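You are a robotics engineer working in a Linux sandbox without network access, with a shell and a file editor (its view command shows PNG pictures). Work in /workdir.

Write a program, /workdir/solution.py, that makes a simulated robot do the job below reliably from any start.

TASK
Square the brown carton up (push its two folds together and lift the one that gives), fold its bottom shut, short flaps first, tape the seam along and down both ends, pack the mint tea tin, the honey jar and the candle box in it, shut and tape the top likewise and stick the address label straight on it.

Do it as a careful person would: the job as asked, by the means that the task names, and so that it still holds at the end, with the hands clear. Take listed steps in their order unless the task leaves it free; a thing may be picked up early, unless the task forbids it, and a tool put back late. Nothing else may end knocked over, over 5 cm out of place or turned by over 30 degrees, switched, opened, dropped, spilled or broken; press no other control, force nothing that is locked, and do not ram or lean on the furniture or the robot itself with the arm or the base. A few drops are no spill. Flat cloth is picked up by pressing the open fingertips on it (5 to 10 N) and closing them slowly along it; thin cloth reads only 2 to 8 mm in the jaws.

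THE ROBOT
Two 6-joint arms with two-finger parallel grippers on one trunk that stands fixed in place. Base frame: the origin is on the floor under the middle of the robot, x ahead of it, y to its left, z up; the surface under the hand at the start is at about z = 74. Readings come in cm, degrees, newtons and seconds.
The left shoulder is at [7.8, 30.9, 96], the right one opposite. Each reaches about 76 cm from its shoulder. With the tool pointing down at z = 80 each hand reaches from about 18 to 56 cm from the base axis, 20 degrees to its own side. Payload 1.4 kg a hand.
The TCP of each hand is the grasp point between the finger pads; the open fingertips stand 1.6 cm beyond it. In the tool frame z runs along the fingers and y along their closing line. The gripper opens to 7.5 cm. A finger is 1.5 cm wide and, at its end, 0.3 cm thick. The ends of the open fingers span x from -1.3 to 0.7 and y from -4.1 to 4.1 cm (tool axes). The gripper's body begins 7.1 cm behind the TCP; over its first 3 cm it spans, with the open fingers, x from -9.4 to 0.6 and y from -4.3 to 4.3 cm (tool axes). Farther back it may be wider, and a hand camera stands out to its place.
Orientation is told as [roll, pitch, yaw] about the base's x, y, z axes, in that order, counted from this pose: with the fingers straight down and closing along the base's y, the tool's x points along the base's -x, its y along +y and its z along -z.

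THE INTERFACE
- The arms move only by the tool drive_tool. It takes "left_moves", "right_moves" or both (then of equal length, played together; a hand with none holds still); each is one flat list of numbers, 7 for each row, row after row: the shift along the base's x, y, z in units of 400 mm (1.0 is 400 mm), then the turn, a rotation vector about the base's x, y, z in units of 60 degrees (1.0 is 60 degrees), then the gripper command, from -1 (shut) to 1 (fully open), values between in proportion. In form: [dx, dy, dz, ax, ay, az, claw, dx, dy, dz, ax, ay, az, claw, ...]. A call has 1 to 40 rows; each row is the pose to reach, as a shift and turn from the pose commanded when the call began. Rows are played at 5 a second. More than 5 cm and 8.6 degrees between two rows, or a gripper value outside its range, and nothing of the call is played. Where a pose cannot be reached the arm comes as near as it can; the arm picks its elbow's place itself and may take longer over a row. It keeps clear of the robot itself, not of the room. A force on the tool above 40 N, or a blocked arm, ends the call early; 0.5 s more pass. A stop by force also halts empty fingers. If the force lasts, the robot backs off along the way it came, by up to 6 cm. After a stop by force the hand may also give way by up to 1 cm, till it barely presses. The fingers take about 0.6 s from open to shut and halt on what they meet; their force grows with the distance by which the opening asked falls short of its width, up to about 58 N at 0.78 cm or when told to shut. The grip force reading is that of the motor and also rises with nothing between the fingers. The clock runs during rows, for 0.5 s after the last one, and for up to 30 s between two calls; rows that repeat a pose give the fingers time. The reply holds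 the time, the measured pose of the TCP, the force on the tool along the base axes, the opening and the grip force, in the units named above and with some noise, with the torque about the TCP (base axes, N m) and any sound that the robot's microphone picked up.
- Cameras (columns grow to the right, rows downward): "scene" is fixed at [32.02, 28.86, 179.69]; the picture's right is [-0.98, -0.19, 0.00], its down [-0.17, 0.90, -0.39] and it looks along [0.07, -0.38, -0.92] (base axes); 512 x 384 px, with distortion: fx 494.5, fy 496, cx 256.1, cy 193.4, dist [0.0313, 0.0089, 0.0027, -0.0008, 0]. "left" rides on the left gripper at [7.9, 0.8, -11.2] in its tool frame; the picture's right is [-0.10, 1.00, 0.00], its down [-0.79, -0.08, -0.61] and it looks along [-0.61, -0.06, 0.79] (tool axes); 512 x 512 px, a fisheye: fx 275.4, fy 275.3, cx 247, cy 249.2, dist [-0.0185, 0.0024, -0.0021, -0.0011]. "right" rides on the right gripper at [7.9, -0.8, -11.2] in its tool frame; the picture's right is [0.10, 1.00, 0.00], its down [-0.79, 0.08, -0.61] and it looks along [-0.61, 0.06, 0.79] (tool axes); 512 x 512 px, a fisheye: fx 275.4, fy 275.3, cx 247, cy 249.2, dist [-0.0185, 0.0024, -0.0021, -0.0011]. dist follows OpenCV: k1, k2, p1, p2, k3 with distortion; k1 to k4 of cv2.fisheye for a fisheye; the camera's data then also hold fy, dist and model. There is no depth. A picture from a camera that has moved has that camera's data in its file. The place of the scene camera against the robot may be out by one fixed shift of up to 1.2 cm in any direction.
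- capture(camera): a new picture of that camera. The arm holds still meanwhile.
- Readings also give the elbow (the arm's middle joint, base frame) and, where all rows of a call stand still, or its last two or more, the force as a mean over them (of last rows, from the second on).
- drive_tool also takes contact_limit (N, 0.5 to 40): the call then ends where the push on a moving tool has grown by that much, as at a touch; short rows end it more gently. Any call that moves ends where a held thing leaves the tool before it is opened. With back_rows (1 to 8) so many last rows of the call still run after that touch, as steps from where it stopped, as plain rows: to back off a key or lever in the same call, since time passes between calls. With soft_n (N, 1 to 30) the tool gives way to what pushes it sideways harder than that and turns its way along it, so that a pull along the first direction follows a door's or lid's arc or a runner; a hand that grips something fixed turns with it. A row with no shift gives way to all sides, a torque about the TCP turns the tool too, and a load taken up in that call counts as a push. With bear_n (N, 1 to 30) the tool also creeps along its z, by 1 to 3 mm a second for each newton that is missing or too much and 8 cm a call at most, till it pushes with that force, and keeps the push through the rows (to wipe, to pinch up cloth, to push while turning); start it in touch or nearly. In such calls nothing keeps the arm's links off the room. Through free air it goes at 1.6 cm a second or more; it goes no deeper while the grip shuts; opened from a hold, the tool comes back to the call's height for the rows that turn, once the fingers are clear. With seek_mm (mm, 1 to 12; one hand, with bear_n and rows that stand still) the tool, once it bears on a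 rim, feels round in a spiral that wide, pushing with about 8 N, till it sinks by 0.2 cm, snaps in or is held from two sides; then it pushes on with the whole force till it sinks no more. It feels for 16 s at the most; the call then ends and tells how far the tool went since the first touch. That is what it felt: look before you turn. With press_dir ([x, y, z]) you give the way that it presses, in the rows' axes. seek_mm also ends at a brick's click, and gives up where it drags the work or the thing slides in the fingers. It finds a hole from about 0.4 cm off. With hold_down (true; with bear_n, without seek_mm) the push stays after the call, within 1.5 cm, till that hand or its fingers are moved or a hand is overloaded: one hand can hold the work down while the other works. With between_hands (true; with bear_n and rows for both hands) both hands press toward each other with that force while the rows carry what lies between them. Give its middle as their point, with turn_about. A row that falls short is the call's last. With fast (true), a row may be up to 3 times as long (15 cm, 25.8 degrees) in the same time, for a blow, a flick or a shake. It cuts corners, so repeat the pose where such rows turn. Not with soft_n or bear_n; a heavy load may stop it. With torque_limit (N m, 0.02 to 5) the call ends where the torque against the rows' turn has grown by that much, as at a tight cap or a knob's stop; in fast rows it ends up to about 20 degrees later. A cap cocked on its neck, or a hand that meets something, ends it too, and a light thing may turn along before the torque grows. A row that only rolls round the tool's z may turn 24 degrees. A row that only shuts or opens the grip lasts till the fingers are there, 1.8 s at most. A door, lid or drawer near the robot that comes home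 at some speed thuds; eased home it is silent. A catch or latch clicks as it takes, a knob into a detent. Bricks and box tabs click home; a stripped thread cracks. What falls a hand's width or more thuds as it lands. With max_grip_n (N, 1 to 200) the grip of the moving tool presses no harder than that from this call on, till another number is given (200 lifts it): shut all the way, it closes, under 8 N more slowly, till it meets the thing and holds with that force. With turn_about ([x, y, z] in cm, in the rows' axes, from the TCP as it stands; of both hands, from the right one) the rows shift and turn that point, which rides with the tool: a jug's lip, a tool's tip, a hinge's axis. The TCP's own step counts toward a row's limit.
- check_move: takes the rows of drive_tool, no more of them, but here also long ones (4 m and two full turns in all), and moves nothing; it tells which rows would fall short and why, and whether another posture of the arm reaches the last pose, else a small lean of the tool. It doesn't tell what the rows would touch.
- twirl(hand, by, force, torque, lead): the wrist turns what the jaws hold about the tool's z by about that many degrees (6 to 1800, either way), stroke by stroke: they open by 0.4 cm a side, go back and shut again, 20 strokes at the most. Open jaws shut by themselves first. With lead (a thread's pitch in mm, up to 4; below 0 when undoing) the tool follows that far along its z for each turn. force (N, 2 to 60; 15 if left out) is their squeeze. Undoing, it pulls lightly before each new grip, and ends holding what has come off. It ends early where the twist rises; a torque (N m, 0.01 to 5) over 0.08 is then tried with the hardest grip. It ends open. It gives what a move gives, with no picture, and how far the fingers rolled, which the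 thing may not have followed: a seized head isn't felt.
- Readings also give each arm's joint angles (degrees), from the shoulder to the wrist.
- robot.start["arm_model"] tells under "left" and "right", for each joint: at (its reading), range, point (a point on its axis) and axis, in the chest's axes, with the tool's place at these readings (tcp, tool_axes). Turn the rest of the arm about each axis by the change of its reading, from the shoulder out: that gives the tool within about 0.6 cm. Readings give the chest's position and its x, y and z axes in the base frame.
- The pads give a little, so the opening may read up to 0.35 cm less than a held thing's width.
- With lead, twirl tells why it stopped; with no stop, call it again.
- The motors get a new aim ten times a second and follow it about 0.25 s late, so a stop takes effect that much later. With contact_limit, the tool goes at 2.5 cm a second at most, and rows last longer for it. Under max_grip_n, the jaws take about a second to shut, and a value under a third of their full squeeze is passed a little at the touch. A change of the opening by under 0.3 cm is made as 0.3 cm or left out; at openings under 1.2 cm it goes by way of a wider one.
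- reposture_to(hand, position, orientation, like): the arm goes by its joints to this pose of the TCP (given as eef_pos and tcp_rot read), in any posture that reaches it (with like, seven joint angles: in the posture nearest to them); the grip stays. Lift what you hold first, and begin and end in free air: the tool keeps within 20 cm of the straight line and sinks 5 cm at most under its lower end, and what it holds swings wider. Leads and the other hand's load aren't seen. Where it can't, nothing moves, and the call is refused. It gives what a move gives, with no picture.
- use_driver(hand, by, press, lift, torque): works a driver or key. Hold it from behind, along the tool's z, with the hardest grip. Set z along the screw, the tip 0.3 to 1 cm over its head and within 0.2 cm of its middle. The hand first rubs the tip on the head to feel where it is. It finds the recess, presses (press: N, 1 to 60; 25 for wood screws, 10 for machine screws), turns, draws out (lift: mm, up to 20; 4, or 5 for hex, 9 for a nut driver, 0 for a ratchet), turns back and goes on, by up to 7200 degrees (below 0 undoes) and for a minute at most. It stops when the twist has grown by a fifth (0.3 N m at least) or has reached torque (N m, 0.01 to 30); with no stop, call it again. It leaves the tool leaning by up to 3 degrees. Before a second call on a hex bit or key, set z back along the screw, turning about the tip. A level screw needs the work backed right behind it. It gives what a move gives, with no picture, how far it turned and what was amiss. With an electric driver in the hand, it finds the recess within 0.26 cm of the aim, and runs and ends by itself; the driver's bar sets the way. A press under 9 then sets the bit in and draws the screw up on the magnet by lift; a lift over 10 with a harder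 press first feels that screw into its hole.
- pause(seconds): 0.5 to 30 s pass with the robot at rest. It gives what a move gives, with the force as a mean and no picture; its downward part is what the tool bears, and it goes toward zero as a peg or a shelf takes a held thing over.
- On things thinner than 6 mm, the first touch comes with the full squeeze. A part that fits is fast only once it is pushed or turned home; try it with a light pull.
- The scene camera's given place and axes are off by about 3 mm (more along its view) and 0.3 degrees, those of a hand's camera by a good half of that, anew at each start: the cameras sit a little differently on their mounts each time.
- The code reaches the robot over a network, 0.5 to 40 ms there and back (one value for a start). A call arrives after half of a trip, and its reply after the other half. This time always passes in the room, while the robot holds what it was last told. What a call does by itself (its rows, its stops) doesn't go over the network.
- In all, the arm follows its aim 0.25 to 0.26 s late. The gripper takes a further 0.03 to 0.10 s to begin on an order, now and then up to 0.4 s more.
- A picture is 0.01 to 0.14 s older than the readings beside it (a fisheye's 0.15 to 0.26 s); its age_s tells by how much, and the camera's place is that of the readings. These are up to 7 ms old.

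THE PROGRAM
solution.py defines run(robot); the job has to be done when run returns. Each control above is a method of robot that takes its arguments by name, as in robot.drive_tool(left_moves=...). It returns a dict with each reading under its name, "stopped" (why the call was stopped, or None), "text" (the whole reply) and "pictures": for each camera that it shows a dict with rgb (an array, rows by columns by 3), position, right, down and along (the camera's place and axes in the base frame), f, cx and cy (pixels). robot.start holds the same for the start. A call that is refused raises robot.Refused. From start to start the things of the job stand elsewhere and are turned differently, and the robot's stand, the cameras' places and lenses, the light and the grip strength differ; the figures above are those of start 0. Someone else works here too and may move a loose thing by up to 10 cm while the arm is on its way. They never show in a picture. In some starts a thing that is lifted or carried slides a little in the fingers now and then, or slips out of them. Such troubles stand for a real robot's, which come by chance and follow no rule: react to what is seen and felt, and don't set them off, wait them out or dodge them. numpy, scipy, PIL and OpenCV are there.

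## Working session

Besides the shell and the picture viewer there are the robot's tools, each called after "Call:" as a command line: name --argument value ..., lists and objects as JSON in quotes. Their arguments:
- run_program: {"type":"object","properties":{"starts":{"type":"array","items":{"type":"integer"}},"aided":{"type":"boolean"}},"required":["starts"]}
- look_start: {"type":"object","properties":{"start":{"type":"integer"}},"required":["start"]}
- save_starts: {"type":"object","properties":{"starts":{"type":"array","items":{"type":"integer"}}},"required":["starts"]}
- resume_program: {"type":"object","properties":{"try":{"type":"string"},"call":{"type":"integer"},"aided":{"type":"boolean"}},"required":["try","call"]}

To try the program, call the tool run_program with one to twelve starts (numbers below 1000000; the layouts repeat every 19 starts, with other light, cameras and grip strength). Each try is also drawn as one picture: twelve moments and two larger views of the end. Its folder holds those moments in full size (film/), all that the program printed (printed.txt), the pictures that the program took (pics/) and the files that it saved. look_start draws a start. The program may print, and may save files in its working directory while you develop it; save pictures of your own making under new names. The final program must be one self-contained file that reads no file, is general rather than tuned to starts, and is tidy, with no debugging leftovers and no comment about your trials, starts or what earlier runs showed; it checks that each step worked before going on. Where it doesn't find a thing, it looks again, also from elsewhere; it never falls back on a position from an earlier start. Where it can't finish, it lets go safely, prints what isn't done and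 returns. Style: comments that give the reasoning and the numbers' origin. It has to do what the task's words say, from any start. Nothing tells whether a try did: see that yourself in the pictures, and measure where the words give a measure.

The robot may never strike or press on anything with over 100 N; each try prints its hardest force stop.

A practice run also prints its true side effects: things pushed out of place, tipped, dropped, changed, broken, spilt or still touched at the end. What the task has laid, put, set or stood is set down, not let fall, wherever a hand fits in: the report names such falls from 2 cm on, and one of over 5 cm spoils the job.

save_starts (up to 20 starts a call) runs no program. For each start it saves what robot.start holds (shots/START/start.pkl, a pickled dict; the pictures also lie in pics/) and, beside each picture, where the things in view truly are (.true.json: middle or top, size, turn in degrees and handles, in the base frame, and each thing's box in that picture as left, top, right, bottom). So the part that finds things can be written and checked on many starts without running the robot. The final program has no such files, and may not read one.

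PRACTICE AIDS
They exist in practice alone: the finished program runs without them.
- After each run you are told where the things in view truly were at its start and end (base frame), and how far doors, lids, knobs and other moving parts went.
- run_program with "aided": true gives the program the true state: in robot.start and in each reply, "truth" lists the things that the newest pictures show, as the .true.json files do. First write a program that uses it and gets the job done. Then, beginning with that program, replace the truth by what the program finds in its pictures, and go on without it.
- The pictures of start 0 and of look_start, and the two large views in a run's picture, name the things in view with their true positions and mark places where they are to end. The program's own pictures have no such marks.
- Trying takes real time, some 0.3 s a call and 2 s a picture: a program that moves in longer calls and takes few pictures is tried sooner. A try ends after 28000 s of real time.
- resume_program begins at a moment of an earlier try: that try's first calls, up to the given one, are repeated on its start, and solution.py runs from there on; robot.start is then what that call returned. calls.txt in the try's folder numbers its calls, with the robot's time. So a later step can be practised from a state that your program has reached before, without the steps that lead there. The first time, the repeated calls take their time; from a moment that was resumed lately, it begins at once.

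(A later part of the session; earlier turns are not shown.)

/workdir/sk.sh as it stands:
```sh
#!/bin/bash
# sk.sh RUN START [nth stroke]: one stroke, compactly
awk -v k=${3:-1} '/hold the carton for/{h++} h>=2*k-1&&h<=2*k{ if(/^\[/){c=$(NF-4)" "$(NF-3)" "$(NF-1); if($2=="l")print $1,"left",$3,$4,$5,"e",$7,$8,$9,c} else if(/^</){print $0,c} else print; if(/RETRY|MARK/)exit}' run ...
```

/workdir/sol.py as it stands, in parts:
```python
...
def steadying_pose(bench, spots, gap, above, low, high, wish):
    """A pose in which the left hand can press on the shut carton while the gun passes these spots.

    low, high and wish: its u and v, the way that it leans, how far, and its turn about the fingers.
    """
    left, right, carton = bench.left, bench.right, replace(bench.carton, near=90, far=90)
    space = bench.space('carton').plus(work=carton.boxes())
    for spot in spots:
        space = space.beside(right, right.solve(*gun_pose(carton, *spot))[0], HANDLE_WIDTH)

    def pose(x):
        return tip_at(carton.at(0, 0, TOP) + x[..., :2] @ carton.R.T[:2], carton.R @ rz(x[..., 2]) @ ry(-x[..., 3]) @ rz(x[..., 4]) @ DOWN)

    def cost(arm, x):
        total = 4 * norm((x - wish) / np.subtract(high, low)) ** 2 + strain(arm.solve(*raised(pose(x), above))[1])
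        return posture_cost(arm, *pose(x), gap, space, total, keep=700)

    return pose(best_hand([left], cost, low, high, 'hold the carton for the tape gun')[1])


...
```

```bash
cd /workdir; ./sk.sh 111 24 2; ./sk.sh 111 37 1
```

```text
 m 49 c 3.4  hand  left [-6.  -0.   0.2 36.2 -0. ] 0
 m 43 c 2.0  hand  left [ -9.    5.5 -34.9  54.3  74.6] 1
[1378] left 35.0 -15.3 90.6 e -0.2 -0.0 -0.6 44.3 -15.5 y-57
[1380] left 35.0 -15.3 90.6 e 0.0 0.0 -0.5 44.3 -15.5 y-57
[1382] left 35.0 -15.3 90.6 e 0.0 0.1 -0.6 44.3 -15.5 y-57
[1384] left 34.9 -15.3 90.6 e -0.0 0.2 -0.7 44.3 -15.5 y-57
[1386] left 35.0 -15.3 84.1 e -1.1 1.7 0.1 44.3 -15.5 y-57
  SIGHT seam -0.1 0.2 roller [-1.1  6.8] 0.41
<1389> 15.5 7.5 F 0.0 0.0 | is 14.9 -1.1 6.2 L111 a0.0 | T 14.7 -1.0 5.5  44.3 -15.5 y-57
<1391> 15.0 -2.8 F 0.0 0.0 | is 14.1 -0.7 -2.9 L125 a0.4 | T 13.8 -0.4 -3.6  44.3 -15.5 y-57
<1393> 12.9 -2.0 F 0.0 0.0 | is 12.8 -0.2 -2.8 L123 a0.5 | T 12.8 -0.2 -3.5 rip t90 !! heard:
<1395> 12.4 -1.0 F 3.0 0.0 | is 12.4 0.1 -2.2 L124 a0.5 | T 12.7 0.0 -3.1  44.3 -15.5 y-57
<1397> 12.4 -0.7 F 5.5 1.2 | is 12.2 0.1 -1.6 L124 a0.4 | T 12.8 0.0 -2.9 rip t90 !! heard:
<1399> 12.4 0.8 F 5.5 1.8 | is 12.1 0.1 0.4 L124 a0.4 | T 12.8 -0.1 -0.9 rip t90 !! heard:
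<1401> 12.4 2.3 F 5.5 2.1 | is 12.0 0.1 2.1 L122 a0.3 | T 12.6 0.2 0.8 snap, rip !! None snap,
<1403> 12.4 3.8 F 5.5 2.2 | is 11.9 0.3 3.7 L120 a0.1 | T 12.8 0.3 2.4  44.3 -15.5 y-57
<1405> 12.4 4.5 F 4.0 2.3 | is 12.0 0.2 4.5 L118 a-0.0 | T 12.8 0.3 3.3 rip t90 !! heard:
<1407> 12.4 5.2 F 4.0 2.2 | is 12.0 0.2 5.3 L118 a-0.2 | T 12.8 0.3 4.1  44.3 -15.5 y-57
<1409> 12.4 5.9 F 4.0 2.2 | is 12.0 0.2 5.7 L118 a-0.3 | T 12.6 0.4 4.5  44.3 -15.5 y-57
<1411> 12.4 6.6 F 4.0 2.3 | is 11.4 0.2 7.2 L119 a-0.4 | T 12.1 0.1 5.9 rip t90 !! heard:
<1413> 12.4 7.3 F 4.0 2.0 | is 5.4 -1.6 10.7 L130 a0.6 | T 5.4 -1.5 9.6  44.3 -15.5 y-57
<1415> 9.4 6.6 F 0.0 0.0 | is 8.6 0.2 7.0 L111 a0.4 | T 8.6 -0.0 6.3 rip t90 !! heard:
<1417> 9.4 6.6 F 0.0 -0.7 | is 8.8 0.2 7.0 L111 a0.3 | T 8.5 -0.2 6.3  44.3 -15.5 y-57
<1419> 9.4 6.3 F 3.0 -0.7 | is 9.0 0.1 6.9 L111 a0.3 | T 8.5 -0.2 6.4  44.3 -15.5 y-57
<1421> 9.4 6.3 F 5.5 -0.7 | is 9.0 0.0 6.8 L111 a0.3 | T 8.5 -0.1 6.4  44.3 -15.5 y-57
<1423> 7.5 6.3 F 5.5 2.0 | is 2.6 -1.1 6.8 L109 a0.9 | T 2.5 -1.3 6.2 rip t90 !! heard:
<1425> 2.6 6.3 F 5.5 0.0 | is 1.6 0.8 6.9 L97 a0.4 | T 1.4 0.7 6.3 rip t90 !! heard:
[1427] left 35.0 -15.3 87.1 e 0.1 -0.2 -0.0 44.3 -15.5 y-57
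[1429] left 38.0 -9.9 88.1 e 0.2 0.2 -0.2 44.3 -15.5 y-57
[1431] left 37.9 -9.9 88.1 e 0.1 0.1 -0.0 44.3 -15.5 y-57
[1433] left 38.0 -9.9 84.1 e -0.8 1.4 -0.3 44.3 -15.5 y-57
<1435> 0.1 6.3 F 5.5 -1.5 | is 1.4 1.3 7.0 L85 a-0.4 | T 1.4 1.1 6.3  44.3 -15.5 y-57
<1437> -1.4 6.3 F 5.5 -0.6 | is -0.6 0.7 7.0 L79 a-0.8 | T -0.5 0.4 6.3 rip t90 !! heard:
<1439> -2.9 6.3 F 5.5 -0.0 | is -3.0 0.4 7.0 L74 a-1.1 | T -2.8 0.3 6.4 rip t90 !! heard:
<1441> -4.4 6.3 F 5.5 -0.2 | is -4.2 0.1 7.0 L67 a-1.1 | T -4.0 -0.1 6.4 rip t90 !! heard:
<1443> -5.9 6.3 F 5.5 -0.1 | is -5.7 -0.5 7.0 L58 a-0.8 | T -5.4 -0.7 6.3  44.3 -15.6 y-57
<1445> -7.4 6.3 F 5.5 -0.0 | is -6.8 -1.0 6.8 L49 a-0.2 | T -6.3 -1.3 6.3 rip t90 !! heard:
<1447> -8.9 6.3 F 5.5 0.4 | is -8.1 -1.1 6.7 L40 a0.5 | T -7.4 -1.3 6.3  44.3 -15.6 y-57
<1449> -10.4 6.3 F 5.5 0.9 | is -10.0 -0.3 6.6 L36 a0.6 | T -9.3 -0.5 6.3 rip t90 !! heard:
<1451> -11.1 6.3 F 4.0 1.2 | is -11.2 0.3 6.8 L37 a0.5 | T -10.6 0.1 6.3 rip t90 !! heard:
<1453> -11.8 6.3 F 4.0 1.0 | is -11.6 0.1 6.7 L37 a0.4 | T -11.1 -0.0 6.3  44.3 -15.6 y-57
<1455> -12.5 6.3 F 4.0 1.1 | is -16.1 0.2 3.1 L44 a0.3 | T -15.7 0.0 2.3  44.3 -15.6 y-57
<1457> -12.7 4.1 F 0.0 0.0 | is -13.8 -1.0 1.9 L38 a0.9 | T -13.3 -1.7 1.0  44.3 -15.6 y-57
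<1459> -12.7 4.1 F 0.0 -2.0 | is -13.9 -0.2 3.1 L37 a1.0 | T -13.7 -0.7 2.1  44.3 -15.6 y-57
<1461> -12.7 4.1 F 0.0 -2.0 | is -13.6 -0.2 3.3 L37 a1.2 | T -13.3 -0.8 2.5  44.3 -15.6 y-57
<1463> -12.7 4.1 F 0.0 -2.0 | is -13.4 -0.2 3.5 L36 a1.3 | T -13.0 -0.8 2.7  44.3 -15.6 y-57
<1465> -12.4 4.1 F 3.0 -2.0 | is -12.9 -0.3 3.7 L36 a1.4 | T -13.0 -1.3 2.3  44.3 -15.6 y-57
<1467> -12.4 4.1 F 5.5 -2.0 | is -12.7 -0.3 3.9 L36 a1.6 | T -13.0 -1.3 2.5 rip t90 !! heard:
<1469> -12.4 2.4 F 5.5 1.1 | is -12.4 -0.4 1.3 L36 a1.8 | T -13.0 -0.8 0.0 snap, rip !! None snap,
<1471> -12.4 0.9 F 5.5 0.3 | is -12.4 -0.3 0.3 L35 a2.0 | T -13.0 -0.9 -0.9  44.4 -16.0 y-57
<1473> -12.4 -0.6 F 5.5 -0.1 | is -12.4 -0.2 -1.1 L35 a2.1 | T -13.1 -0.8 -2.4  44.4 -16.0 y-57
<1475> -12.4 -1.1 F 4.0 0.0 | is -12.4 0.4 -2.0 L44 a1.9 | T -13.0 0.2 -3.1 rip t90 !! heard:
<1477> -12.4 -2.0 F 4.0 0.0 | is -13.5 2.2 -1.6 L56 a0.6 | T -14.3 2.1 -2.6  44.4 -16.0 y-57
<1479> -16.5 -0.6 F 0.0 0.0 | is -18.0 -0.1 -1.6 L57 a0.6 | T -18.2 -0.2 -2.7  44.4 -16.0 y-57
  !! RETRY right hand would fall short: row 6, 7, 8, 9, 10, 11, 12 (row 6: the arm would meet the other arm; short by 1.1 cm 
 m 30 c 5.1  hand  left [-6.1  0.  -0.4 39.5  0. ] 0
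 m 29 c 2.0  hand  left [ -7.5   5.5 -39.2  52.5  30.3] 1
[538] left 35.6 -19.4 98.0 e -0.2 -0.1 -0.3 32.9 -28.9 y-58
[540] left 35.6 -19.4 98.0 e -0.1 -0.0 0.2 32.9 -28.9 y-58
[542] left 35.6 -19.4 98.0 e 0.0 0.0 0.0 32.9 -28.9 y-58
[544] left 35.6 -19.4 91.5 e -0.9 1.5 -0.1 32.9 -28.8 y-58
  SIGHT seam -0.1 0.1 roller [-0.   6.9] 0.65
<547> 15.5 7.5 F 0.0 0.0 | is 15.2 0.1 7.4 L111 a0.0 | T 15.1 0.4 7.8  32.9 -28.8 y-58
<549> 15.0 -2.8 F 0.0 0.0 | is 15.2 -0.1 -2.8 L123 a0.0 | T 15.1 0.1 -2.0  32.9 -28.8 y-58
<551> 12.9 -2.0 F 0.0 0.0 | is 12.6 -0.1 -2.1 L125 a0.1 | T 12.8 0.4 -1.8  32.9 -28.8 y-58
<553> 12.4 -1.0 F 3.0 0.0 | is 12.4 0.0 -1.6 L124 a0.1 | T 12.7 0.2 -1.1  32.9 -28.8 y-58
<555> 12.4 -0.1 F 5.5 1.2 | is 12.4 0.3 -0.1 L124 a-0.0 | T 12.8 0.2 0.5 rip t90 !! heard:
<557> 12.4 1.4 F 5.5 1.2 | is 12.4 0.2 1.4 L123 a-0.1 | T 12.7 0.0 2.0  32.9 -28.8 y-58
<559> 12.4 2.9 F 5.5 1.2 | is 12.3 0.1 3.1 L121 a-0.2 | T 12.8 -0.0 3.6 rip t90 !! heard:
<561> 12.4 3.6 F 4.0 1.0 | is 12.1 -0.3 3.8 L121 a0.0 | T 12.9 -0.1 4.1  32.9 -28.8 y-58
<563> 12.4 4.3 F 4.0 0.8 | is 12.1 -0.1 4.4 L120 a0.0 | T 12.8 0.2 4.6  32.9 -28.8 y-58
<565> 12.4 5.0 F 4.0 0.8 | is 10.4 -0.1 6.4 L123 a0.1 | T 10.8 0.1 6.8 rip t90 !! heard:
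<567> 9.8 6.6 F 0.0 1.0 | is 7.8 0.0 7.3 L116 a0.1 | T 8.3 0.4 7.3  32.9 -28.8 y-58
<569> 9.8 6.6 F 0.0 -0.8 | is 9.2 -0.0 6.5 L114 a0.1 | T 9.6 0.4 6.5  32.9 -28.8 y-58
<571> 9.8 6.3 F 3.0 -0.8 | is 9.4 0.0 6.4 L113 a0.1 | T 9.5 0.5 6.6  32.9 -28.8 y-58
<573> 9.8 6.3 F 5.5 -0.8 | is 9.6 0.0 6.2 L113 a0.1 | T 9.6 0.3 6.6  32.9 -28.9 y-58
<575> 8.1 6.3 F 5.5 1.0 | is 6.8 -0.3 6.1 L108 a0.3 | T 7.0 0.0 6.4 rip t90 !! heard:
<577> 6.6 6.3 F 5.5 0.1 | is 6.3 0.1 6.2 L101 a0.3 | T 6.5 0.6 6.5  32.8 -28.9 y-58
<579> 5.1 6.3 F 5.5 -0.1 | is 5.8 0.2 6.2 L97 a0.2 | T 6.1 0.7 6.4  32.8 -28.9 y-58
<581> 3.6 6.3 F 5.5 0.3 | is 4.2 0.2 6.2 L96 a0.1 | T 4.6 0.7 6.5 rip t90 !! heard:
<583> 2.1 6.3 F 5.5 0.8 | is 1.8 -0.1 6.2 L96 a0.1 | T 2.2 0.3 6.4 rip t90 !! heard:
<585> 1.8 6.3 F 5.5 0.0 | is 1.7 -0.0 6.2 L95 a0.1 | T 2.1 0.5 6.4  32.8 -28.9 y-58
[587] left 35.6 -19.4 94.5 e -0.0 -0.0 0.6 32.8 -28.9 y-58
[589] left 39.6 -15.3 95.5 e 0.2 0.2 -0.4 32.8 -28.9 y-58
[591] left 39.6 -15.3 95.5 e 0.1 0.1 -0.4 32.8 -28.9 y-58
[593] left 39.6 -15.3 95.5 e 0.0 0.1 -0.2 32.8 -28.9 y-58
[595] left 39.6 -15.3 95.5 e 0.1 0.1 0.1 32.8 -28.9 y-58
[597] left 39.6 -15.3 91.5 e -0.6 0.2 -0.1 32.8 -28.9 y-58
<599> 0.3 6.3 F 5.5 0.5 | is -0.4 0.0 6.2 L89 a0.1 | T -0.1 0.7 6.4 rip t90 !! heard:
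<601> -1.2 6.3 F 5.5 0.1 | is -1.6 -0.1 6.2 L83 a0.2 | T -1.4 0.5 6.4 rip t90 !! heard:
<603> -2.7 6.3 F 5.5 -0.2 | is -2.9 -0.0 6.2 L76 a0.2 | T -2.7 0.5 6.4 rip t90 !! heard:
<605> -4.2 6.3 F 5.5 -0.3 | is -4.4 0.3 6.2 L69 a-0.0 | T -4.2 0.6 6.5 rip t90 !! heard:
<607> -5.7 6.3 F 5.5 -0.4 | is -5.7 0.1 6.2 L59 a-0.1 | T -6.2 -0.3 6.4 rip t90 !! heard:
<609> -7.2 6.3 F 5.5 -0.4 | is -6.9 -0.4 6.2 L50 a0.2 | T -6.9 -0.5 6.5  32.8 -28.9 y-58
<611> -8.7 6.3 F 5.5 -0.2 | is -8.5 -0.0 6.1 L42 a0.2 | T -8.6 -0.1 6.4 rip t90 !! heard:
<613> -9.4 6.3 F 4.0 0.0 | is -9.6 0.1 6.1 L38 a0.1 | T -10.1 -0.3 6.4  32.8 -28.9 y-58
<615> -10.1 6.3 F 4.0 -0.1 | is -10.7 0.3 5.8 L39 a-0.1 | T -11.2 -0.3 6.4  32.8 -28.9 y-58
<617> -10.8 6.3 F 4.0 -0.5 | is -11.9 0.0 4.6 L40 a-0.1 | T -12.6 -0.8 5.1  32.8 -28.9 y-58
<619> -12.7 3.6 F 0.0 1.0 | is -13.0 -0.1 3.0 L36 a-0.0 | T -14.2 -1.2 3.8  32.8 -28.9 y-58
<621> -12.7 3.6 F 0.0 0.5 | is -13.0 -0.1 3.1 L36 a0.1 | T -14.1 -1.2 3.8  32.8 -28.9 y-58
<623> -12.4 3.6 F 3.0 0.5 | is -11.3 -0.4 3.8 L33 a0.3 | T -12.7 -1.7 4.5  32.9 -29.0 y-58
<625> -12.4 3.6 F 5.5 0.5 | is -11.0 -0.3 3.7 L33 a0.5 | T -12.8 -1.4 4.6  32.9 -29.0 y-58
<627> -12.4 2.2 F 5.5 1.0 | is -10.9 -0.4 2.8 L32 a0.7 | T -12.8 -1.4 3.7  33.2 -29.2 y-57
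<629> -12.4 0.7 F 5.5 1.4 | is -10.9 -0.2 1.4 L32 a0.8 | T -12.7 -1.4 2.3 snap, rip !! None snap,
<631> -12.4 -0.8 F 5.5 1.9 | is -11.0 0.1 -0.4 L33 a0.8 | T -12.7 -1.2 0.4  33.2 -29.2 y-57
<633> -12.4 -2.3 F 5.5 2.2 | is -11.0 0.1 -1.7 L33 a0.7 | T -12.7 -1.1 -0.8  33.2 -29.2 y-57
<635> -12.4 -1.7 F 4.0 0.0 | is -11.2 0.1 -1.2 L41 a0.7 | T -12.8 -0.8 -0.5  33.2 -29.2 y-57
<637> -12.4 -1.2 F 4.0 0.0 | is -11.8 0.2 -0.9 L54 a0.5 | T -12.9 0.1 -0.6 snap t90 !! heard:
<639> -14.8 0.1 F 0.0 0.0 | is -14.7 0.4 0.0 L54 a0.3 | T -15.4 0.1 0.1  33.3 -29.2 y-57
<641> -15.8 10.0 F 0.0 0.0 | is -15.5 0.1 10.2 L59 a0.2 | T -16.2 0.1 10.0  33.3 -29.2 y-57
<643> 9.0 10.0 F 0.0 0.0 | is 9.5 0.2 9.7 L94 a0.1 | T 9.1 0.1 9.9  33.3 -29.2 y-57
  LOOK tape gun 39.2 -58.5 14.1  moved 0.2 -0.3 -1.3 score 0.68 err -0.3 -0.7 0.0 -0.9
[663] left 39.6 -15.3 94.5 e 0.0 -0.0 0.1 33.3 -29.3 y-57
[665] left 27.0 45.4 103.1 e -0.1 0.1 -0.1 33.3 -29.3 y-57
[669] left 32.6 -8.1 103.2 e -0.2 -0.1 -0.0 33.3 -29.3 y-57
  TAPE L 0 0 0 30 72 72 75 73 74 74 73 42 3 0 0 0 [1. 0. 0.]
  TAPE R 0 7 23 19 14 16 18 21 23 27 30 33 35 29 18 3 [0. 1. 0.]
  TAPE left end 0 0 30 72 [1. 0. 0.]
  !! RETRY the carton's left end is not taped ['tape_bottom', 'tape_seam', 'check_tape']
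```

```bash
cd /workdir; cat p/d_calib.py; cat p/f_see.py
```

```text
# ---------------------------------------------------------------- calibration

# Before anything has been seen: nothing on the table is over 8 cm high, except for the leaflet on its stand at the back.
UNSEEN = Space(BODY + [box((60, 0, TABLE), (90, 200, 16)), box((62, -17, 87.3), (1, 66, 32.8), ry(36))])


def calibration_postures(arm, count):
    """Postures that spread all joints over the range that the job uses, with the camera toward the back of the table."""
    q = np.random.default_rng(1).uniform((-25, -20, 45, -40, 35, -105), (65, 60, 140, 75, 145, 105), (12000, 6))
    p, R = forward(arm.side, q)
    inside = (abs(p - vec(38, 15 * arm.side, 96)) < vec(14, 40, 8)).all(1) & (R[:, 2, 2] < -0.2)
    facing = dot(R @ vec(-0.35, 0, 0.94), unit(vec(60, -15, 80) - p - R @ EYE)) > 0.72
    q = q[inside & facing]
    left = list(q[clearance(arm, q, 0, UNSEEN) > 4.5][:count])
    order = [arm.aim]
    while left:
        order.append(left.pop(int(np.argmin([abs(posture - order[-1]).max() for posture in left]))))
    return order[1:]


def matched_rays(views):
    """SIFT matches between all pairs of views: both views' numbers, and both rays in their cameras' axes."""
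    found = []
    for view in views:
        sift = cv2.SIFT_create(1200, contrastThreshold=0.02, enable_precise_upscale=True)
        points, looks = sift.detectAndCompute(cv2.cvtColor(view.rgb, cv2.COLOR_RGB2GRAY), view.mask)
        found.append((view.rays(np.array([point.pt for point in points])), np.sqrt(looks / looks.sum(1, keepdims=True))))
    rows = []
    for i, (rays_i, looks_i) in enumerate(found):
        for j, (rays_j, looks_j) in enumerate(found[:i]):
            alike = looks_i @ looks_j.T
            own, partner = np.arange(len(alike)), alike.argmax(1)
            best, mutual = alike[own, partner], alike.argmax(0)[partner] == own
            alike[own, partner] = 0
            good = mutual & (1 - best < 0.6 * (1 - alike.max(1)))
            if good.sum() >= 8:
                rows.append(np.c_[np.tile((i, j), (good.sum(), 1)), rays_i[good], rays_j[partner[good]]])
    rows = np.vstack(rows)
    rows = rows[::max(1, len(rows) // 10000)]
    return rows[:, 0].astype(int), rows[:, 1].astype(int), rows[:, 2:5], rows[:, 5:]


def ray_misses(views, matches):
    """By how many pixels each pair of rays misses, and the point where they come closest."""
    i, j, a, b = matches
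    places, axes = np.array([view.p for view in views]), np.array([view.R for view in views])
    a, b, baseline = apply(axes[i], a), apply(axes[j], b), places[j] - places[i]
    plane_a, plane_b, across = np.cross(baseline, a), np.cross(baseline, b), np.cross(a, b)
    miss = 275 * dot(plane_a, b) / np.sqrt(dot(plane_a, plane_a) + dot(plane_b, plane_b) + 1e-6)
    return miss, places[i] + a * (dot(plane_b, across) / (dot(across, across) + 1e-9))[:, None]


def fit_rig(rig, views):
    """Sets the joints' zeros, the arms' shifts and the cameras' mounts so that matching rays meet.

    Returns the matched points in space.
    """
    matches = matched_rays(views)
    # Spread of each unknown beforehand, after what the robot's description says: first the scene camera, then each arm.
    spread = np.r_[[0.8] * 3, [0.3] * 3, np.tile([6] * 6 + [3] * 3 + [0.15] * 3 + [0.2] * 3, 2)]

    def misses(x):
        rig.scene_shift, rig.scene_turn = x[:3], turned(x[3:6])
        for arm, own in zip(rig.arms, x[6:].reshape(2, -1)):
            arm.offsets, arm.shift, arm.eye_shift, arm.eye_turn = own[:6], own[6:9], own[9:12], turned(own[12:])
        for view in views:
            view.place(rig)
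        return ray_misses(views, matches)

    x = np.zeros(len(spread))
    for scale in np.repeat((30, 15, 8, 4, 2, 1, 0.7, 0.7), 2):      # pixels beyond which a match counts less and less
        miss = misses(x)[0]
        weight = 0.3 / scale / (1 + (miss / scale) ** 2)
        slopes = np.array([(misses(x + d)[0] - miss) * 1000 * weight for d in np.eye(len(x)) / 1000])
        x = x - np.linalg.solve(slopes @ slopes.T + np.diag(spread ** -2), slopes @ (miss * weight) + x / spread ** 2)
    miss, points = misses(x)
    if (abs(miss) < 2).mean() < 0.4:
        raise Trouble('the cameras do not agree with one another')
    return points[abs(miss) < 1]


def calibration_views(rig, count=16):
    for arm in rig.arms:
        park(rig, arm, UNSEEN)
    views = [rig.capture('scene')]
    for arm in rig.arms:
        for q in calibration_postures(arm, count):
            # Three rows at rest, because a hand camera's picture is up to a quarter of a second old.
            travel(rig, arm, arm.pose_at(q), UNSEEN, hold=3)
            views.append(rig.capture(arm.name))
        park(rig, arm, UNSEEN)
    return views
# ---------------------------------------------------------------- seeing

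def hidden(eye, points, boxes):
    """Whether a box stands between the eye and each point. The boxes count as a little smaller than they are."""
    start = points + unit(eye - points) * 0.3
    blocked = np.zeros(points.shape[:-1], bool)
    for centre, R, half in boxes:
        a, way = (start - centre) @ R, (eye - start) @ R + 1e-9
        reach = np.sign(way) * np.maximum(half - 0.3, 0.02)
        blocked |= np.maximum(((-reach - a) / way).max(-1), 0) < np.minimum(((reach - a) / way).min(-1), 1)
    return blocked


class View:
    """A picture prepared for fitting models to it."""

    def __init__(self, camera, rig):
        self.camera = camera
        self.free = self.free_of_robot(rig)
        rgb = camera.rgb.astype(np.float32)
        # The table, which fills most of the picture, gives the camera's brightness and colour cast.
        light = np.log(cv2.GaussianBlur(rgb, (0, 0), 1) + 12) @ np.float32([[1 / 3, 1, 0], [1 / 3, -1, 1], [1 / 3, 0, -1]])
        table = camera.project(grid(range(28, 58, 2), range(-60, 30, 2), [TABLE]))[None]
        table = self.read(light, table)[self.read(self.free, table) > 0.9]
        self.tint = light - np.float32(np.median(table[table[:, 1] > 0.15] if len(table) > 30 else light[self.free > 0], 0))
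        # Edges as vectors of twice their angle, so that opposite gradients add up and grain cancels out.
        smooth = np.sqrt(cv2.GaussianBlur(rgb, (0, 0), 0.8))
        gx, gy = cv2.Sobel(smooth, -1, 1, 0), cv2.Sobel(smooth, -1, 0, 1)
        energy = (gx * gx + gy * gy).sum(-1)
        scale = self.free / (energy + cv2.GaussianBlur(energy, (0, 0), 2) + 4 * np.median(energy[self.free > 0]))
        self.edges = np.dstack([(gy * gy - gx * gx).sum(-1) * scale, -2 * (gx * gy).sum(-1) * scale])
        self.blurred = {}

    def free_of_robot(self, rig):
        camera = self.camera
        mask = camera.mask.copy()
        boxes = BODY[1:] if camera.name == 'scene' else []
        for arm in rig.arms:
            q, gap = camera.postures[arm.name]
            if arm.name == camera.name:
                # Each finger moves about 22 pixels for each cm that it opens.
                for half, side in ((GRIPPER_OUTLINE[:8], 1), (GRIPPER_OUTLINE[8:], -1)):
                    cv2.fillConvexPoly(mask, cv2.convexHull(np.int32([*half, *(half + (side * 11 * gap, 0))])), 0) if gap > 1 else None
            else:
                boxes = boxes + link_boxes(arm.side, arm.true(q), gap, arm.shift)
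        for centre, R, half in boxes:
            corners = centre + grid(*[(-1, 0, 1)] * 3) * (half + 0.5) @ R.T
            ahead = unit(corners - camera.p) @ camera.R[:, 2] > 0.2
            if ahead.sum() > 2:
                cv2.fillConvexPoly(mask, cv2.convexHull(np.int32(camera.project(corners[ahead]))), 0)
        return np.float32(cv2.erode(mask, np.ones((5, 5)), borderValue=0) > 0)

    @staticmethod
    def read(picture, pixels):
        return cv2.remap(picture, pixels.astype(np.float32), None, cv2.INTER_LINEAR)

    def sees(self, points, boxes):
        return self.read(self.free, self.camera.project(points)[None])[0] * ~hidden(self.camera.p, points, boxes)

    def edge_match(self, points, directions, blur):
        """About 1 where the picture has an edge at the point and along the direction, about 0 in grain."""
        if blur not in self.blurred:
            self.blurred[blur] = cv2.GaussianBlur(self.edges, (0, 0), blur) * (1.3 + 0.5 * blur)
        pixels = self.camera.project(points)
        way = unit(self.camera.project(points + directions * 0.1) - pixels + 1e-6)
        found = self.read(self.blurred[blur], pixels)
        return found[..., 0] * (way[..., 0] ** 2 - way[..., 1] ** 2) + found[..., 1] * 2 * way[..., 0] * way[..., 1]

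    def tint_match(self, points, tints):
        pixels = self.camera.project(points)
        off = (self.read(self.tint, pixels) - tints) / TINT_SPREAD
        free = self.read(self.free, pixels)
        return np.exp(-dot(off, off) / 2) * free, free


def peak(candidates, scores):
    """The middle of the candidates that score nearly best."""
    return candidates[scores >= scores.max() - 0.05 * np.ptp(scores)].mean(0)


def colour_score(views, thing):
    if not thing.spots:
        return 0
    points = thing.placed(np.vstack(list(thing.spots.values())))
    tints = np.vstack([[TINTS[name]] * len(own) for name, own in thing.spots.items()])
    match, seen = sum(np.array(view.tint_match(points, tints)) for view in views)
    return (match / (seen + 1)).mean(-1)


def edge_score(views, model, boxes, blur, samples):
    """A function that tells for an array of models how well the edges are found that are in sight as this one stands.

    A score of 0.5 means that most of them are.
    """
    seen = np.array([view.sees(model.edges()[0], boxes + model.boxes()) > 0.9 for view in views])
    pick = np.random.default_rng(0).permutation(np.flatnonzero(seen.any(0)))[:samples]
    seen = seen[:, pick]

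    def score(models):
        points, directions = np.broadcast_arrays(*models.edges(pick))
        found = [view.edge_match(points[:, own], directions[:, own], blur).sum(1) for view, own in zip(views, seen) if own.any()]
        return sum(found, np.zeros(len(points))) / max(seen.sum(), 12)

    return score


def vary(model, reach, score, tries):
    """The model with the fields named in reach changed, by no more than that, so that its score is highest."""
    now, span = vec(*[getattr(model, name) for name in reach]), vec(*reach.values())
    best, least = search(lambda x: -score(replace(model, **dict(zip(reach, x.T)))), now - span, now + span, tries, 3)
    return replace(model, **dict(zip(reach, best))), -least


def locate(views, model, far, turn, others=(), **more):
    """Finds a thing within far cm and turn degrees of where the model has it; more: other fields to fit, and by how much.

    Returns the fitted model and its score.
    """
    boxes, guesses = boxes_of(others), [model]
    radius = norm((model.edges()[0] - model.at())[:, :2]).max()
    if far > 2:
        steps, turns = np.arange(-far, far, 1.3), np.linspace(-turn, turn, 1 + 2 * round(turn * radius / 90))
        places = grid(model.x + steps, model.y + steps, model.yaw + turns)
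        by_edges, scores = edge_score(views, model, boxes, 5, 50), []
        for part in np.array_split(places, 1 + len(places) // 3000):
            models = replace(model, x=part[:, 0], y=part[:, 1], yaw=part[:, 2])
            # A thing does not stand in another one: the tin's lid is as golden as the jar's.
            scores.append((colour_score(views, models) if model.spots else by_edges(models)) - (box_distance(models.at(0, 0, 4), boxes) < 1))
        scores, guesses = np.concatenate(scores), []
        # Creases and print look much like edges, so the best few places all get a closer look.
        for _ in range(2 if model.spots else 5):
            x, y, yaw = places[scores.argmax()]
            guesses.append(replace(model, x=x, y=y, yaw=yaw))
            scores[norm(places[:, :2] - (x, y)) < 3] = -9
    reach, fits = dict(x=2, y=2, yaw=min(turn, 200 / radius), **more), []
    for guess in guesses:
        points = guess.edges()[0]
        near = sorted(views, key=lambda view: -view.sees(points, boxes).mean() / norm(view.camera.p - guess.at()))[:6]
        by_edges = edge_score(near, guess, boxes, 3.5, 70)
        guess = vary(guess, reach, lambda models: by_edges(models) + colour_score(near, models) / 2, 700)[0]
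        guess, score = vary(guess, {name: span * 0.3 for name, span in reach.items()}, edge_score(near, guess, boxes, 2, 120), 150)
        fits.append((score + colour_score(near, replace(guess, x=vec(guess.x))), guess, near))
    _, model, near = max(fits, key=lambda fit: fit[0])
    return vary(model, {name: span * 0.12 for name, span in reach.items()}, edge_score(near, model, boxes, 1, 400), 100)


def flap_angle(views, carton, name, low, high):
    """The angle in this range at which the pictures show the flap's edges best, and its score."""
    panel = 4 + (SHORT + LONG).index(name)
    angles = np.arange(low, high + 1, 1.5)
    points, directions = replace(carton, **{name: angles}).edges(CARTON_MARKS[:, 0] == panel)
    boxes = [solid for i, solid in enumerate(carton.boxes()) if i != panel]
    others = np.delete(carton.panels(), panel, 0)
    outlines = others[:, None, 0] + rectangle(0, 0, 0, 2, 2, 0.1)[:, 0, :2] @ others[:, 1:]
    found = seen = 0
    for view in views:
        # An edge counts for little where another panel explains it.
        worth = cv2.polylines(np.ones_like(view.free), np.int32(view.camera.project(outlines) + 0.5), True, 0.3, 5)
        weights = view.sees(points.reshape(-1, 3), boxes).reshape(len(angles), -1) * view.read(worth, view.camera.project(points))
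        found, seen = found + (view.edge_match(points, directions, 2) * weights).sum(1), seen + weights.sum(1)
    score = found / np.maximum(seen, 0.4 * len(views) * points.shape[1])
    # Where the pictures show little, the angle that was expected is the likelier one.
    best = (score + 0.12 * np.exp(-((angles - getattr(carton, name)) / 15) ** 2)).argmax()
    return angles[best], score[best]
```

```bash
cd /workdir; grep -a "hold the carton for" runs/111_start*/out.txt | awk 'NR%2==0' | sed 's/hold the carton for the tape gun//' ; cat t9.py | head -30; sed -n 1,140p p/c_plan.py
```

```text
runs/111_start24/out.txt:      m 32 c 2.0  hand  left [ -6.1   5.5 -37.1  47.5  58.6] 0
runs/111_start24/out.txt:      m 43 c 2.0  hand  left [ -9.    5.5 -34.9  54.3  74.6] 1
runs/111_start27/out.txt:      m 21 c 2.2  hand  left [ -5.9   5.5 -37.   42.3  62.4] 0
runs/111_start27/out.txt:      m 45 c 2.0  hand  left [ -7.9   5.5 -34.   52.2  62.2] 1
runs/111_start29/out.txt:      m 31 c 2.2  hand  left [ -6.4   5.5 -44.3  49.8  31.6] 0
runs/111_start29/out.txt:      m 32 c 1.8  hand  left [ -8.9   5.6 -43.6  59.4  77.7] 2
runs/111_start30/out.txt:      m 22 c 2.1  hand  left [ -6.5   5.5 -40.6  50.7  45.1] 1
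runs/111_start30/out.txt:      m 32 c 1.6  hand  left [ -9.    5.9 -44.   59.7  92.6] 4
runs/111_start31/out.txt:      m 26 c 2.0  hand  left [ -6.7   5.6 -44.3  45.6  37.4] 0
runs/111_start31/out.txt:      m 46 c 1.9  hand  left [ -8.5   5.5 -33.2  49.5  65.7] 1
runs/111_start37/out.txt:      m 29 c 2.0  hand  left [ -7.5   5.5 -39.2  52.5  30.3] 1
runs/111_start37/out.txt:      m 40 c 1.9  hand  left [ -8.9   5.5 -36.6  58.8  21.4] 1
runs/111_start37/out.txt:      m 40 c 2.0  hand  left [ -9.    5.6 -36.1  59.4  18.9] 1
runs/111_start37/out.txt:      m 43 c 2.0  hand  left [ -9.    5.5 -32.9  56.8  47.1] 1
from dry import *
for n in map(int, sys.argv[1:]):
    s = f'{n}: '
    for under, pl in ((0, bottom_place), (90, top_place)):
        b = bench_of(n)
        for k in ('mint tea tin', 'honey jar', 'candle box')[:3 * (under > 0)] + ('tape gun',): b.things.pop(k)
        out = io.StringIO()
        with contextlib.redirect_stdout(out), suppress(Trouble):
            c = b.note(replace(pl(b), left=90, right=90, near=45, far=45)); b.right.held = in_hand(GUN_BALLS, *WORK_GRIPS[under])
            steadying_pose(b, SECOND_HALF + WAY_BACK[:2], 0, 4, (-9, 5.2, -120, 10, -180), (4, 6, 30, 75, 180), (-5, 5.5, -45, 30, 0))
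        sp = Space(BODY + boxes_of(b.others('carton'))); qs = [b.right.solve(*gun_pose(c, *spot)) for spot in [READY, *FIRST_HALF[:2], *SECOND_HALF[2:], WAY_BACK[0]]]
        m = [q[1] for q in qs]; cl = [clearance(b.right, q[0], 2.17, sp)[0] for q in qs]
        s += f'| {c.x:.0f} {c.y:.0f} {c.yaw:.0f} b{out.getvalue().split()[-1]:>3} m{min(m):3.0f}@{np.argmin(m)} c{min(cl):4.1f}@{np.argmin(cl)} '
    print(s, flush=True)
# ---------------------------------------------------------------- clearance and paths

# The robot's own platform, mast and head, measured in its pictures, and the table.
PLATFORM = box((0, 0, 84), (31.6, 90, 8.4))
BODY = [PLATFORM, box((-4.6, 0, 115), (7, 7, 60)), box((-3, 0, 146), (20, 26, 16))]
ARM_BASES = [box((6, y, 93.5), (10, 10, 11)) for y in (-30, 30)]
TABLE_TOP = box((60, 0, TABLE - 5), (90, 200, 10))
EYE = vec(7.9, 0.8, -11.2)             # the left hand's camera in its tool frame; the right one's is mirrored

# Tool rotations to choose from: every 10 degrees of lean, and every 15 degrees about the fingers.
ROTATIONS = np.array([rz(way) @ ry(-lean) @ rz(roll - way) @ DOWN for lean in range(0, 100, 10)
                      for way in np.arange(0, 360, 360 / max(1, round(30 * sin(lean)))) for roll in range(0, 360, 15)])


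def hand_balls(side, gap):
    """Balls (x, y, z, radius) that outline the hand in the tool frame.

    A finger is a wedge: from its end it thickens by 21 degrees on the outside and widens by 55 degrees toward -x.
    """
    rows, half = [], gap / 2
    for back in (0, 1, 2, 3.2, 4.5, 5.9):
        thick, wide = 0.3 + 0.39 * back, 1.1 + 1.45 * back
        rows += [(x, y, 1.6 - back, 0) for x in np.linspace(0.3, 0.3 - wide, 2 + int(back / 2)) for y in (-half - thick, half + thick)]
        r, cores = (0.9 * thick, [0]) if gap < 1 else (thick / 2, [-half - thick / 2, half + thick / 2])
        rows += [(x, y, 1.6 - back, r) for x in np.linspace(0.3 - r, 0.3 - wide + 1.8 * r, 3) for y in cores if back]
    rails = ((-5.3, max(3.6, half + 1.9)), (-7.5, 3.5))
    rows += [(x, y, z, 0.8) for x in np.linspace(-8.7, -0.3, 5) for z, wide in rails for y in np.linspace(-wide, wide, 5)]
    rows += [(-4.4, 0, z, 3.0) for z in (-10, -12.5, -15, -17.5)]
    rows += [(8.6, 0.8 * side, -12.1, 1.9), (5.2, 0.5 * side, -12, 1.1), (2, 0.3 * side, -11.6, 1.1)]
    return np.array(rows)


def forearm_start(joints, axes):
    """The forearm is cranked: it starts beside the elbow."""
    d = joints[3] - joints[2]
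    return joints[3] - (d * cos(ELBOW_BEND) + np.cross(axes[1], d) * sin(ELBOW_BEND)) * cos(ELBOW_BEND)


def wrist_motor(joints, axes):
    """The fifth joint's motor stands out along its axis."""
    return joints[4] + 6.5 * unit(np.cross(joints[4] - joints[3], axes[1]))


def arm_balls(side, q, hand):
    """Centres, for each row of q, and radii of the hand's balls and of 13 more along the arm, the upper arm's last."""
    p, R, joints, axes = chain(side, q)
    crank = forearm_start(joints, axes)
    links = [wrist_motor(joints, axes), joints[4], joints[3]]
    links += [joints[3] + (crank - joints[3]) * t for t in (0.17, 0.34, 0.5, 0.67, 0.84)]
    links += [joints[2] + (joints[1] - joints[2]) * t for t in (0.2, 0.4, 0.6)] + [joints[2], crank]
    centres = np.concatenate([p[:, None] + hand[:, :3] @ R.transpose(0, 2, 1), np.stack(links, 1)], 1)
    return centres, np.r_[hand[:, 3], 3.6, 3.8, 4.6, 4.8, [4.2] * 7, 6, 6]


def link_boxes(side, q, gap, shift=0):
    p, R, joints, axes = chain(side, q)
    crank, motor = forearm_start(joints, axes), wrist_motor(joints, axes)
    hand = (((-1.5, 0, 0.1), (4, gap + 2, 3)), ((-3.5, 0, -3), (8, gap + 5, 3)), ((-4.5, 0, -6.4), (10, max(9, gap + 5.7), 4)),
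            ((-4.4, 0, -14), (6, 6, 10)), ((6, 0.8 * side, -12), (8, 3.5, 3.5)))
    boxes = [box(p + R @ vec(*centre), size, R) for centre, size in hand]
    boxes += [bar(joints[3], joints[4], 6.5, axes[1]), bar(joints[4], motor, 6.4, axes[1]), bar(crank, joints[3], 8, axes[1]),
              bar(joints[1], joints[2], 7.5, axes[1]), box((joints[2] + crank) / 2, (10, 10, 15), frame(crank - joints[2], axes[1]))]
    return [(centre + shift, axes, half) for centre, axes, half in boxes]


@dataclass
class Space:
    """What an arm has to keep clear of."""
    things: list
    work: list = ()        # what the fingertips are to touch: the nearer to them, the less room is asked for
    guarded: list = ()     # the other arm as the robot believes it to stand, which its own guard goes by

    def plus(self, things=(), work=()):
        return Space([*self.things, *things], [*self.work, *work], self.guarded)

    def beside(self, arm, q=None, gap=None):
        """The same with this arm standing in it."""
        q, gap = arm.aim if q is None else q, arm.grip if gap is None else gap
        p, R = arm.pose_at(q)
        held = [box(p + R @ ball[:3], [1.8 * ball[3]] * 3, R) for ball in arm.held]
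        return Space([*self.things, *link_boxes(arm.side, arm.true(q), gap, arm.shift), *held], self.work,
                     [*self.guarded, *link_boxes(arm.side, q, gap)])


def clearance(arm, q, gap, space):
    """The least distance between the arm and the things in space, for each row of q."""
    q, bare = np.atleast_2d(q), hand_balls(arm.side, gap)
    hand = np.vstack([bare, arm.held])
    centres, radii = arm_balls(arm.side, arm.true(q), hand)
    centres += arm.shift
    room = box_distance(centres, space.things) - radii
    if len(space.work):
        far = np.r_[norm(np.c_[hand[:, 0], abs(hand[:, 1]) - gap / 2, hand[:, 2]] - TIP), [30] * 13]
        near = box_distance(centres, space.work) - radii + 0.3 * (far < 3)
        room = np.minimum(room, np.where(far < 1.5, 9, near * np.maximum(1, 10 / np.maximum(far, 1))))
    centres, radii = arm_balls(arm.side, q, bare)
    # check_move shows that the guard steps in at up to 1.5 cm from the other arm and 0.7 cm from the body.
    guard = (box_distance(centres, space.guarded) - radii).min(1) - 1.5
    body = (box_distance(centres[:, :-5], BODY + ARM_BASES) - radii[:-5]).min(1) - 0.7
    return np.minimum(room.min(1), np.minimum(guard, body))


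def strain(margin, room=2.0):
    """Cost of a posture: nothing with 12 degrees to the joints' limits and 2 cm of room."""
    return np.where(margin < 1, 999, np.maximum(2 - margin / 6, 0) ** 2 + 9 * np.maximum(2 - room, 0) ** 2)


def posture_cost(arm, p, R, gap, space, wish=0, room=2.0, keep=300):
    """The cost of each pose, on top of wish. Clearance is dear, so all but the most promising are ruled out."""
    q, margin = arm.solve(p, R)
    cost = strain(margin) + wish
    best = np.argsort(cost)[:keep]
    total = cost + 999
    total[best] = cost[best] + 9 * np.maximum(room - clearance(arm, q[best], gap, space), 0) ** 2
    if len(q) == 1: print('      m %.0f c %.1f' % (margin[0], clearance(arm, q, gap, space)[0]), end='')  # DEV
    return total


def thread(arm, stages, gap=0, stiff=1.0, keep=400):
    """Picks one pose of each stage (positions, rotations, costs, space) so that all fit and the joints move little.

    Returns the poses and their total cost.
    """
    layers = []
    for positions, rotations, costs, space in stages:
        positions = np.broadcast_to(positions, (len(rotations), 3))
        q, margin = arm.solve(positions, rotations)
        costs = costs + 0 * margin
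        ok = np.flatnonzero(margin >= 1)
        if not len(ok):
            raise Trouble(f'the {arm.name} arm cannot reach {positions[0].round()}')
        # Clearance is dear, so it is reckoned for a random share of the candidates when there are very many.
        ok = ok[np.argsort(strain(margin[ok]) + costs[ok] + RANDOM.uniform(0, 2, len(ok)))[:4 * keep]]
        cost = strain(margin[ok], clearance(arm, q[ok], gap, space)) + costs[ok]
        best = np.argsort(cost)[:keep]
        ok, cost, back = ok[best], cost[best], None
        if layers:
            q0, cost0 = layers[-1][2:4]
            ways = cost0 + stiff * (dot(q[ok], q[ok])[:, None] + dot(q0, q0) - 2 * q[ok] @ q0.T) / 900
            back, cost = ways.argmin(1), cost + ways.min(1)
```

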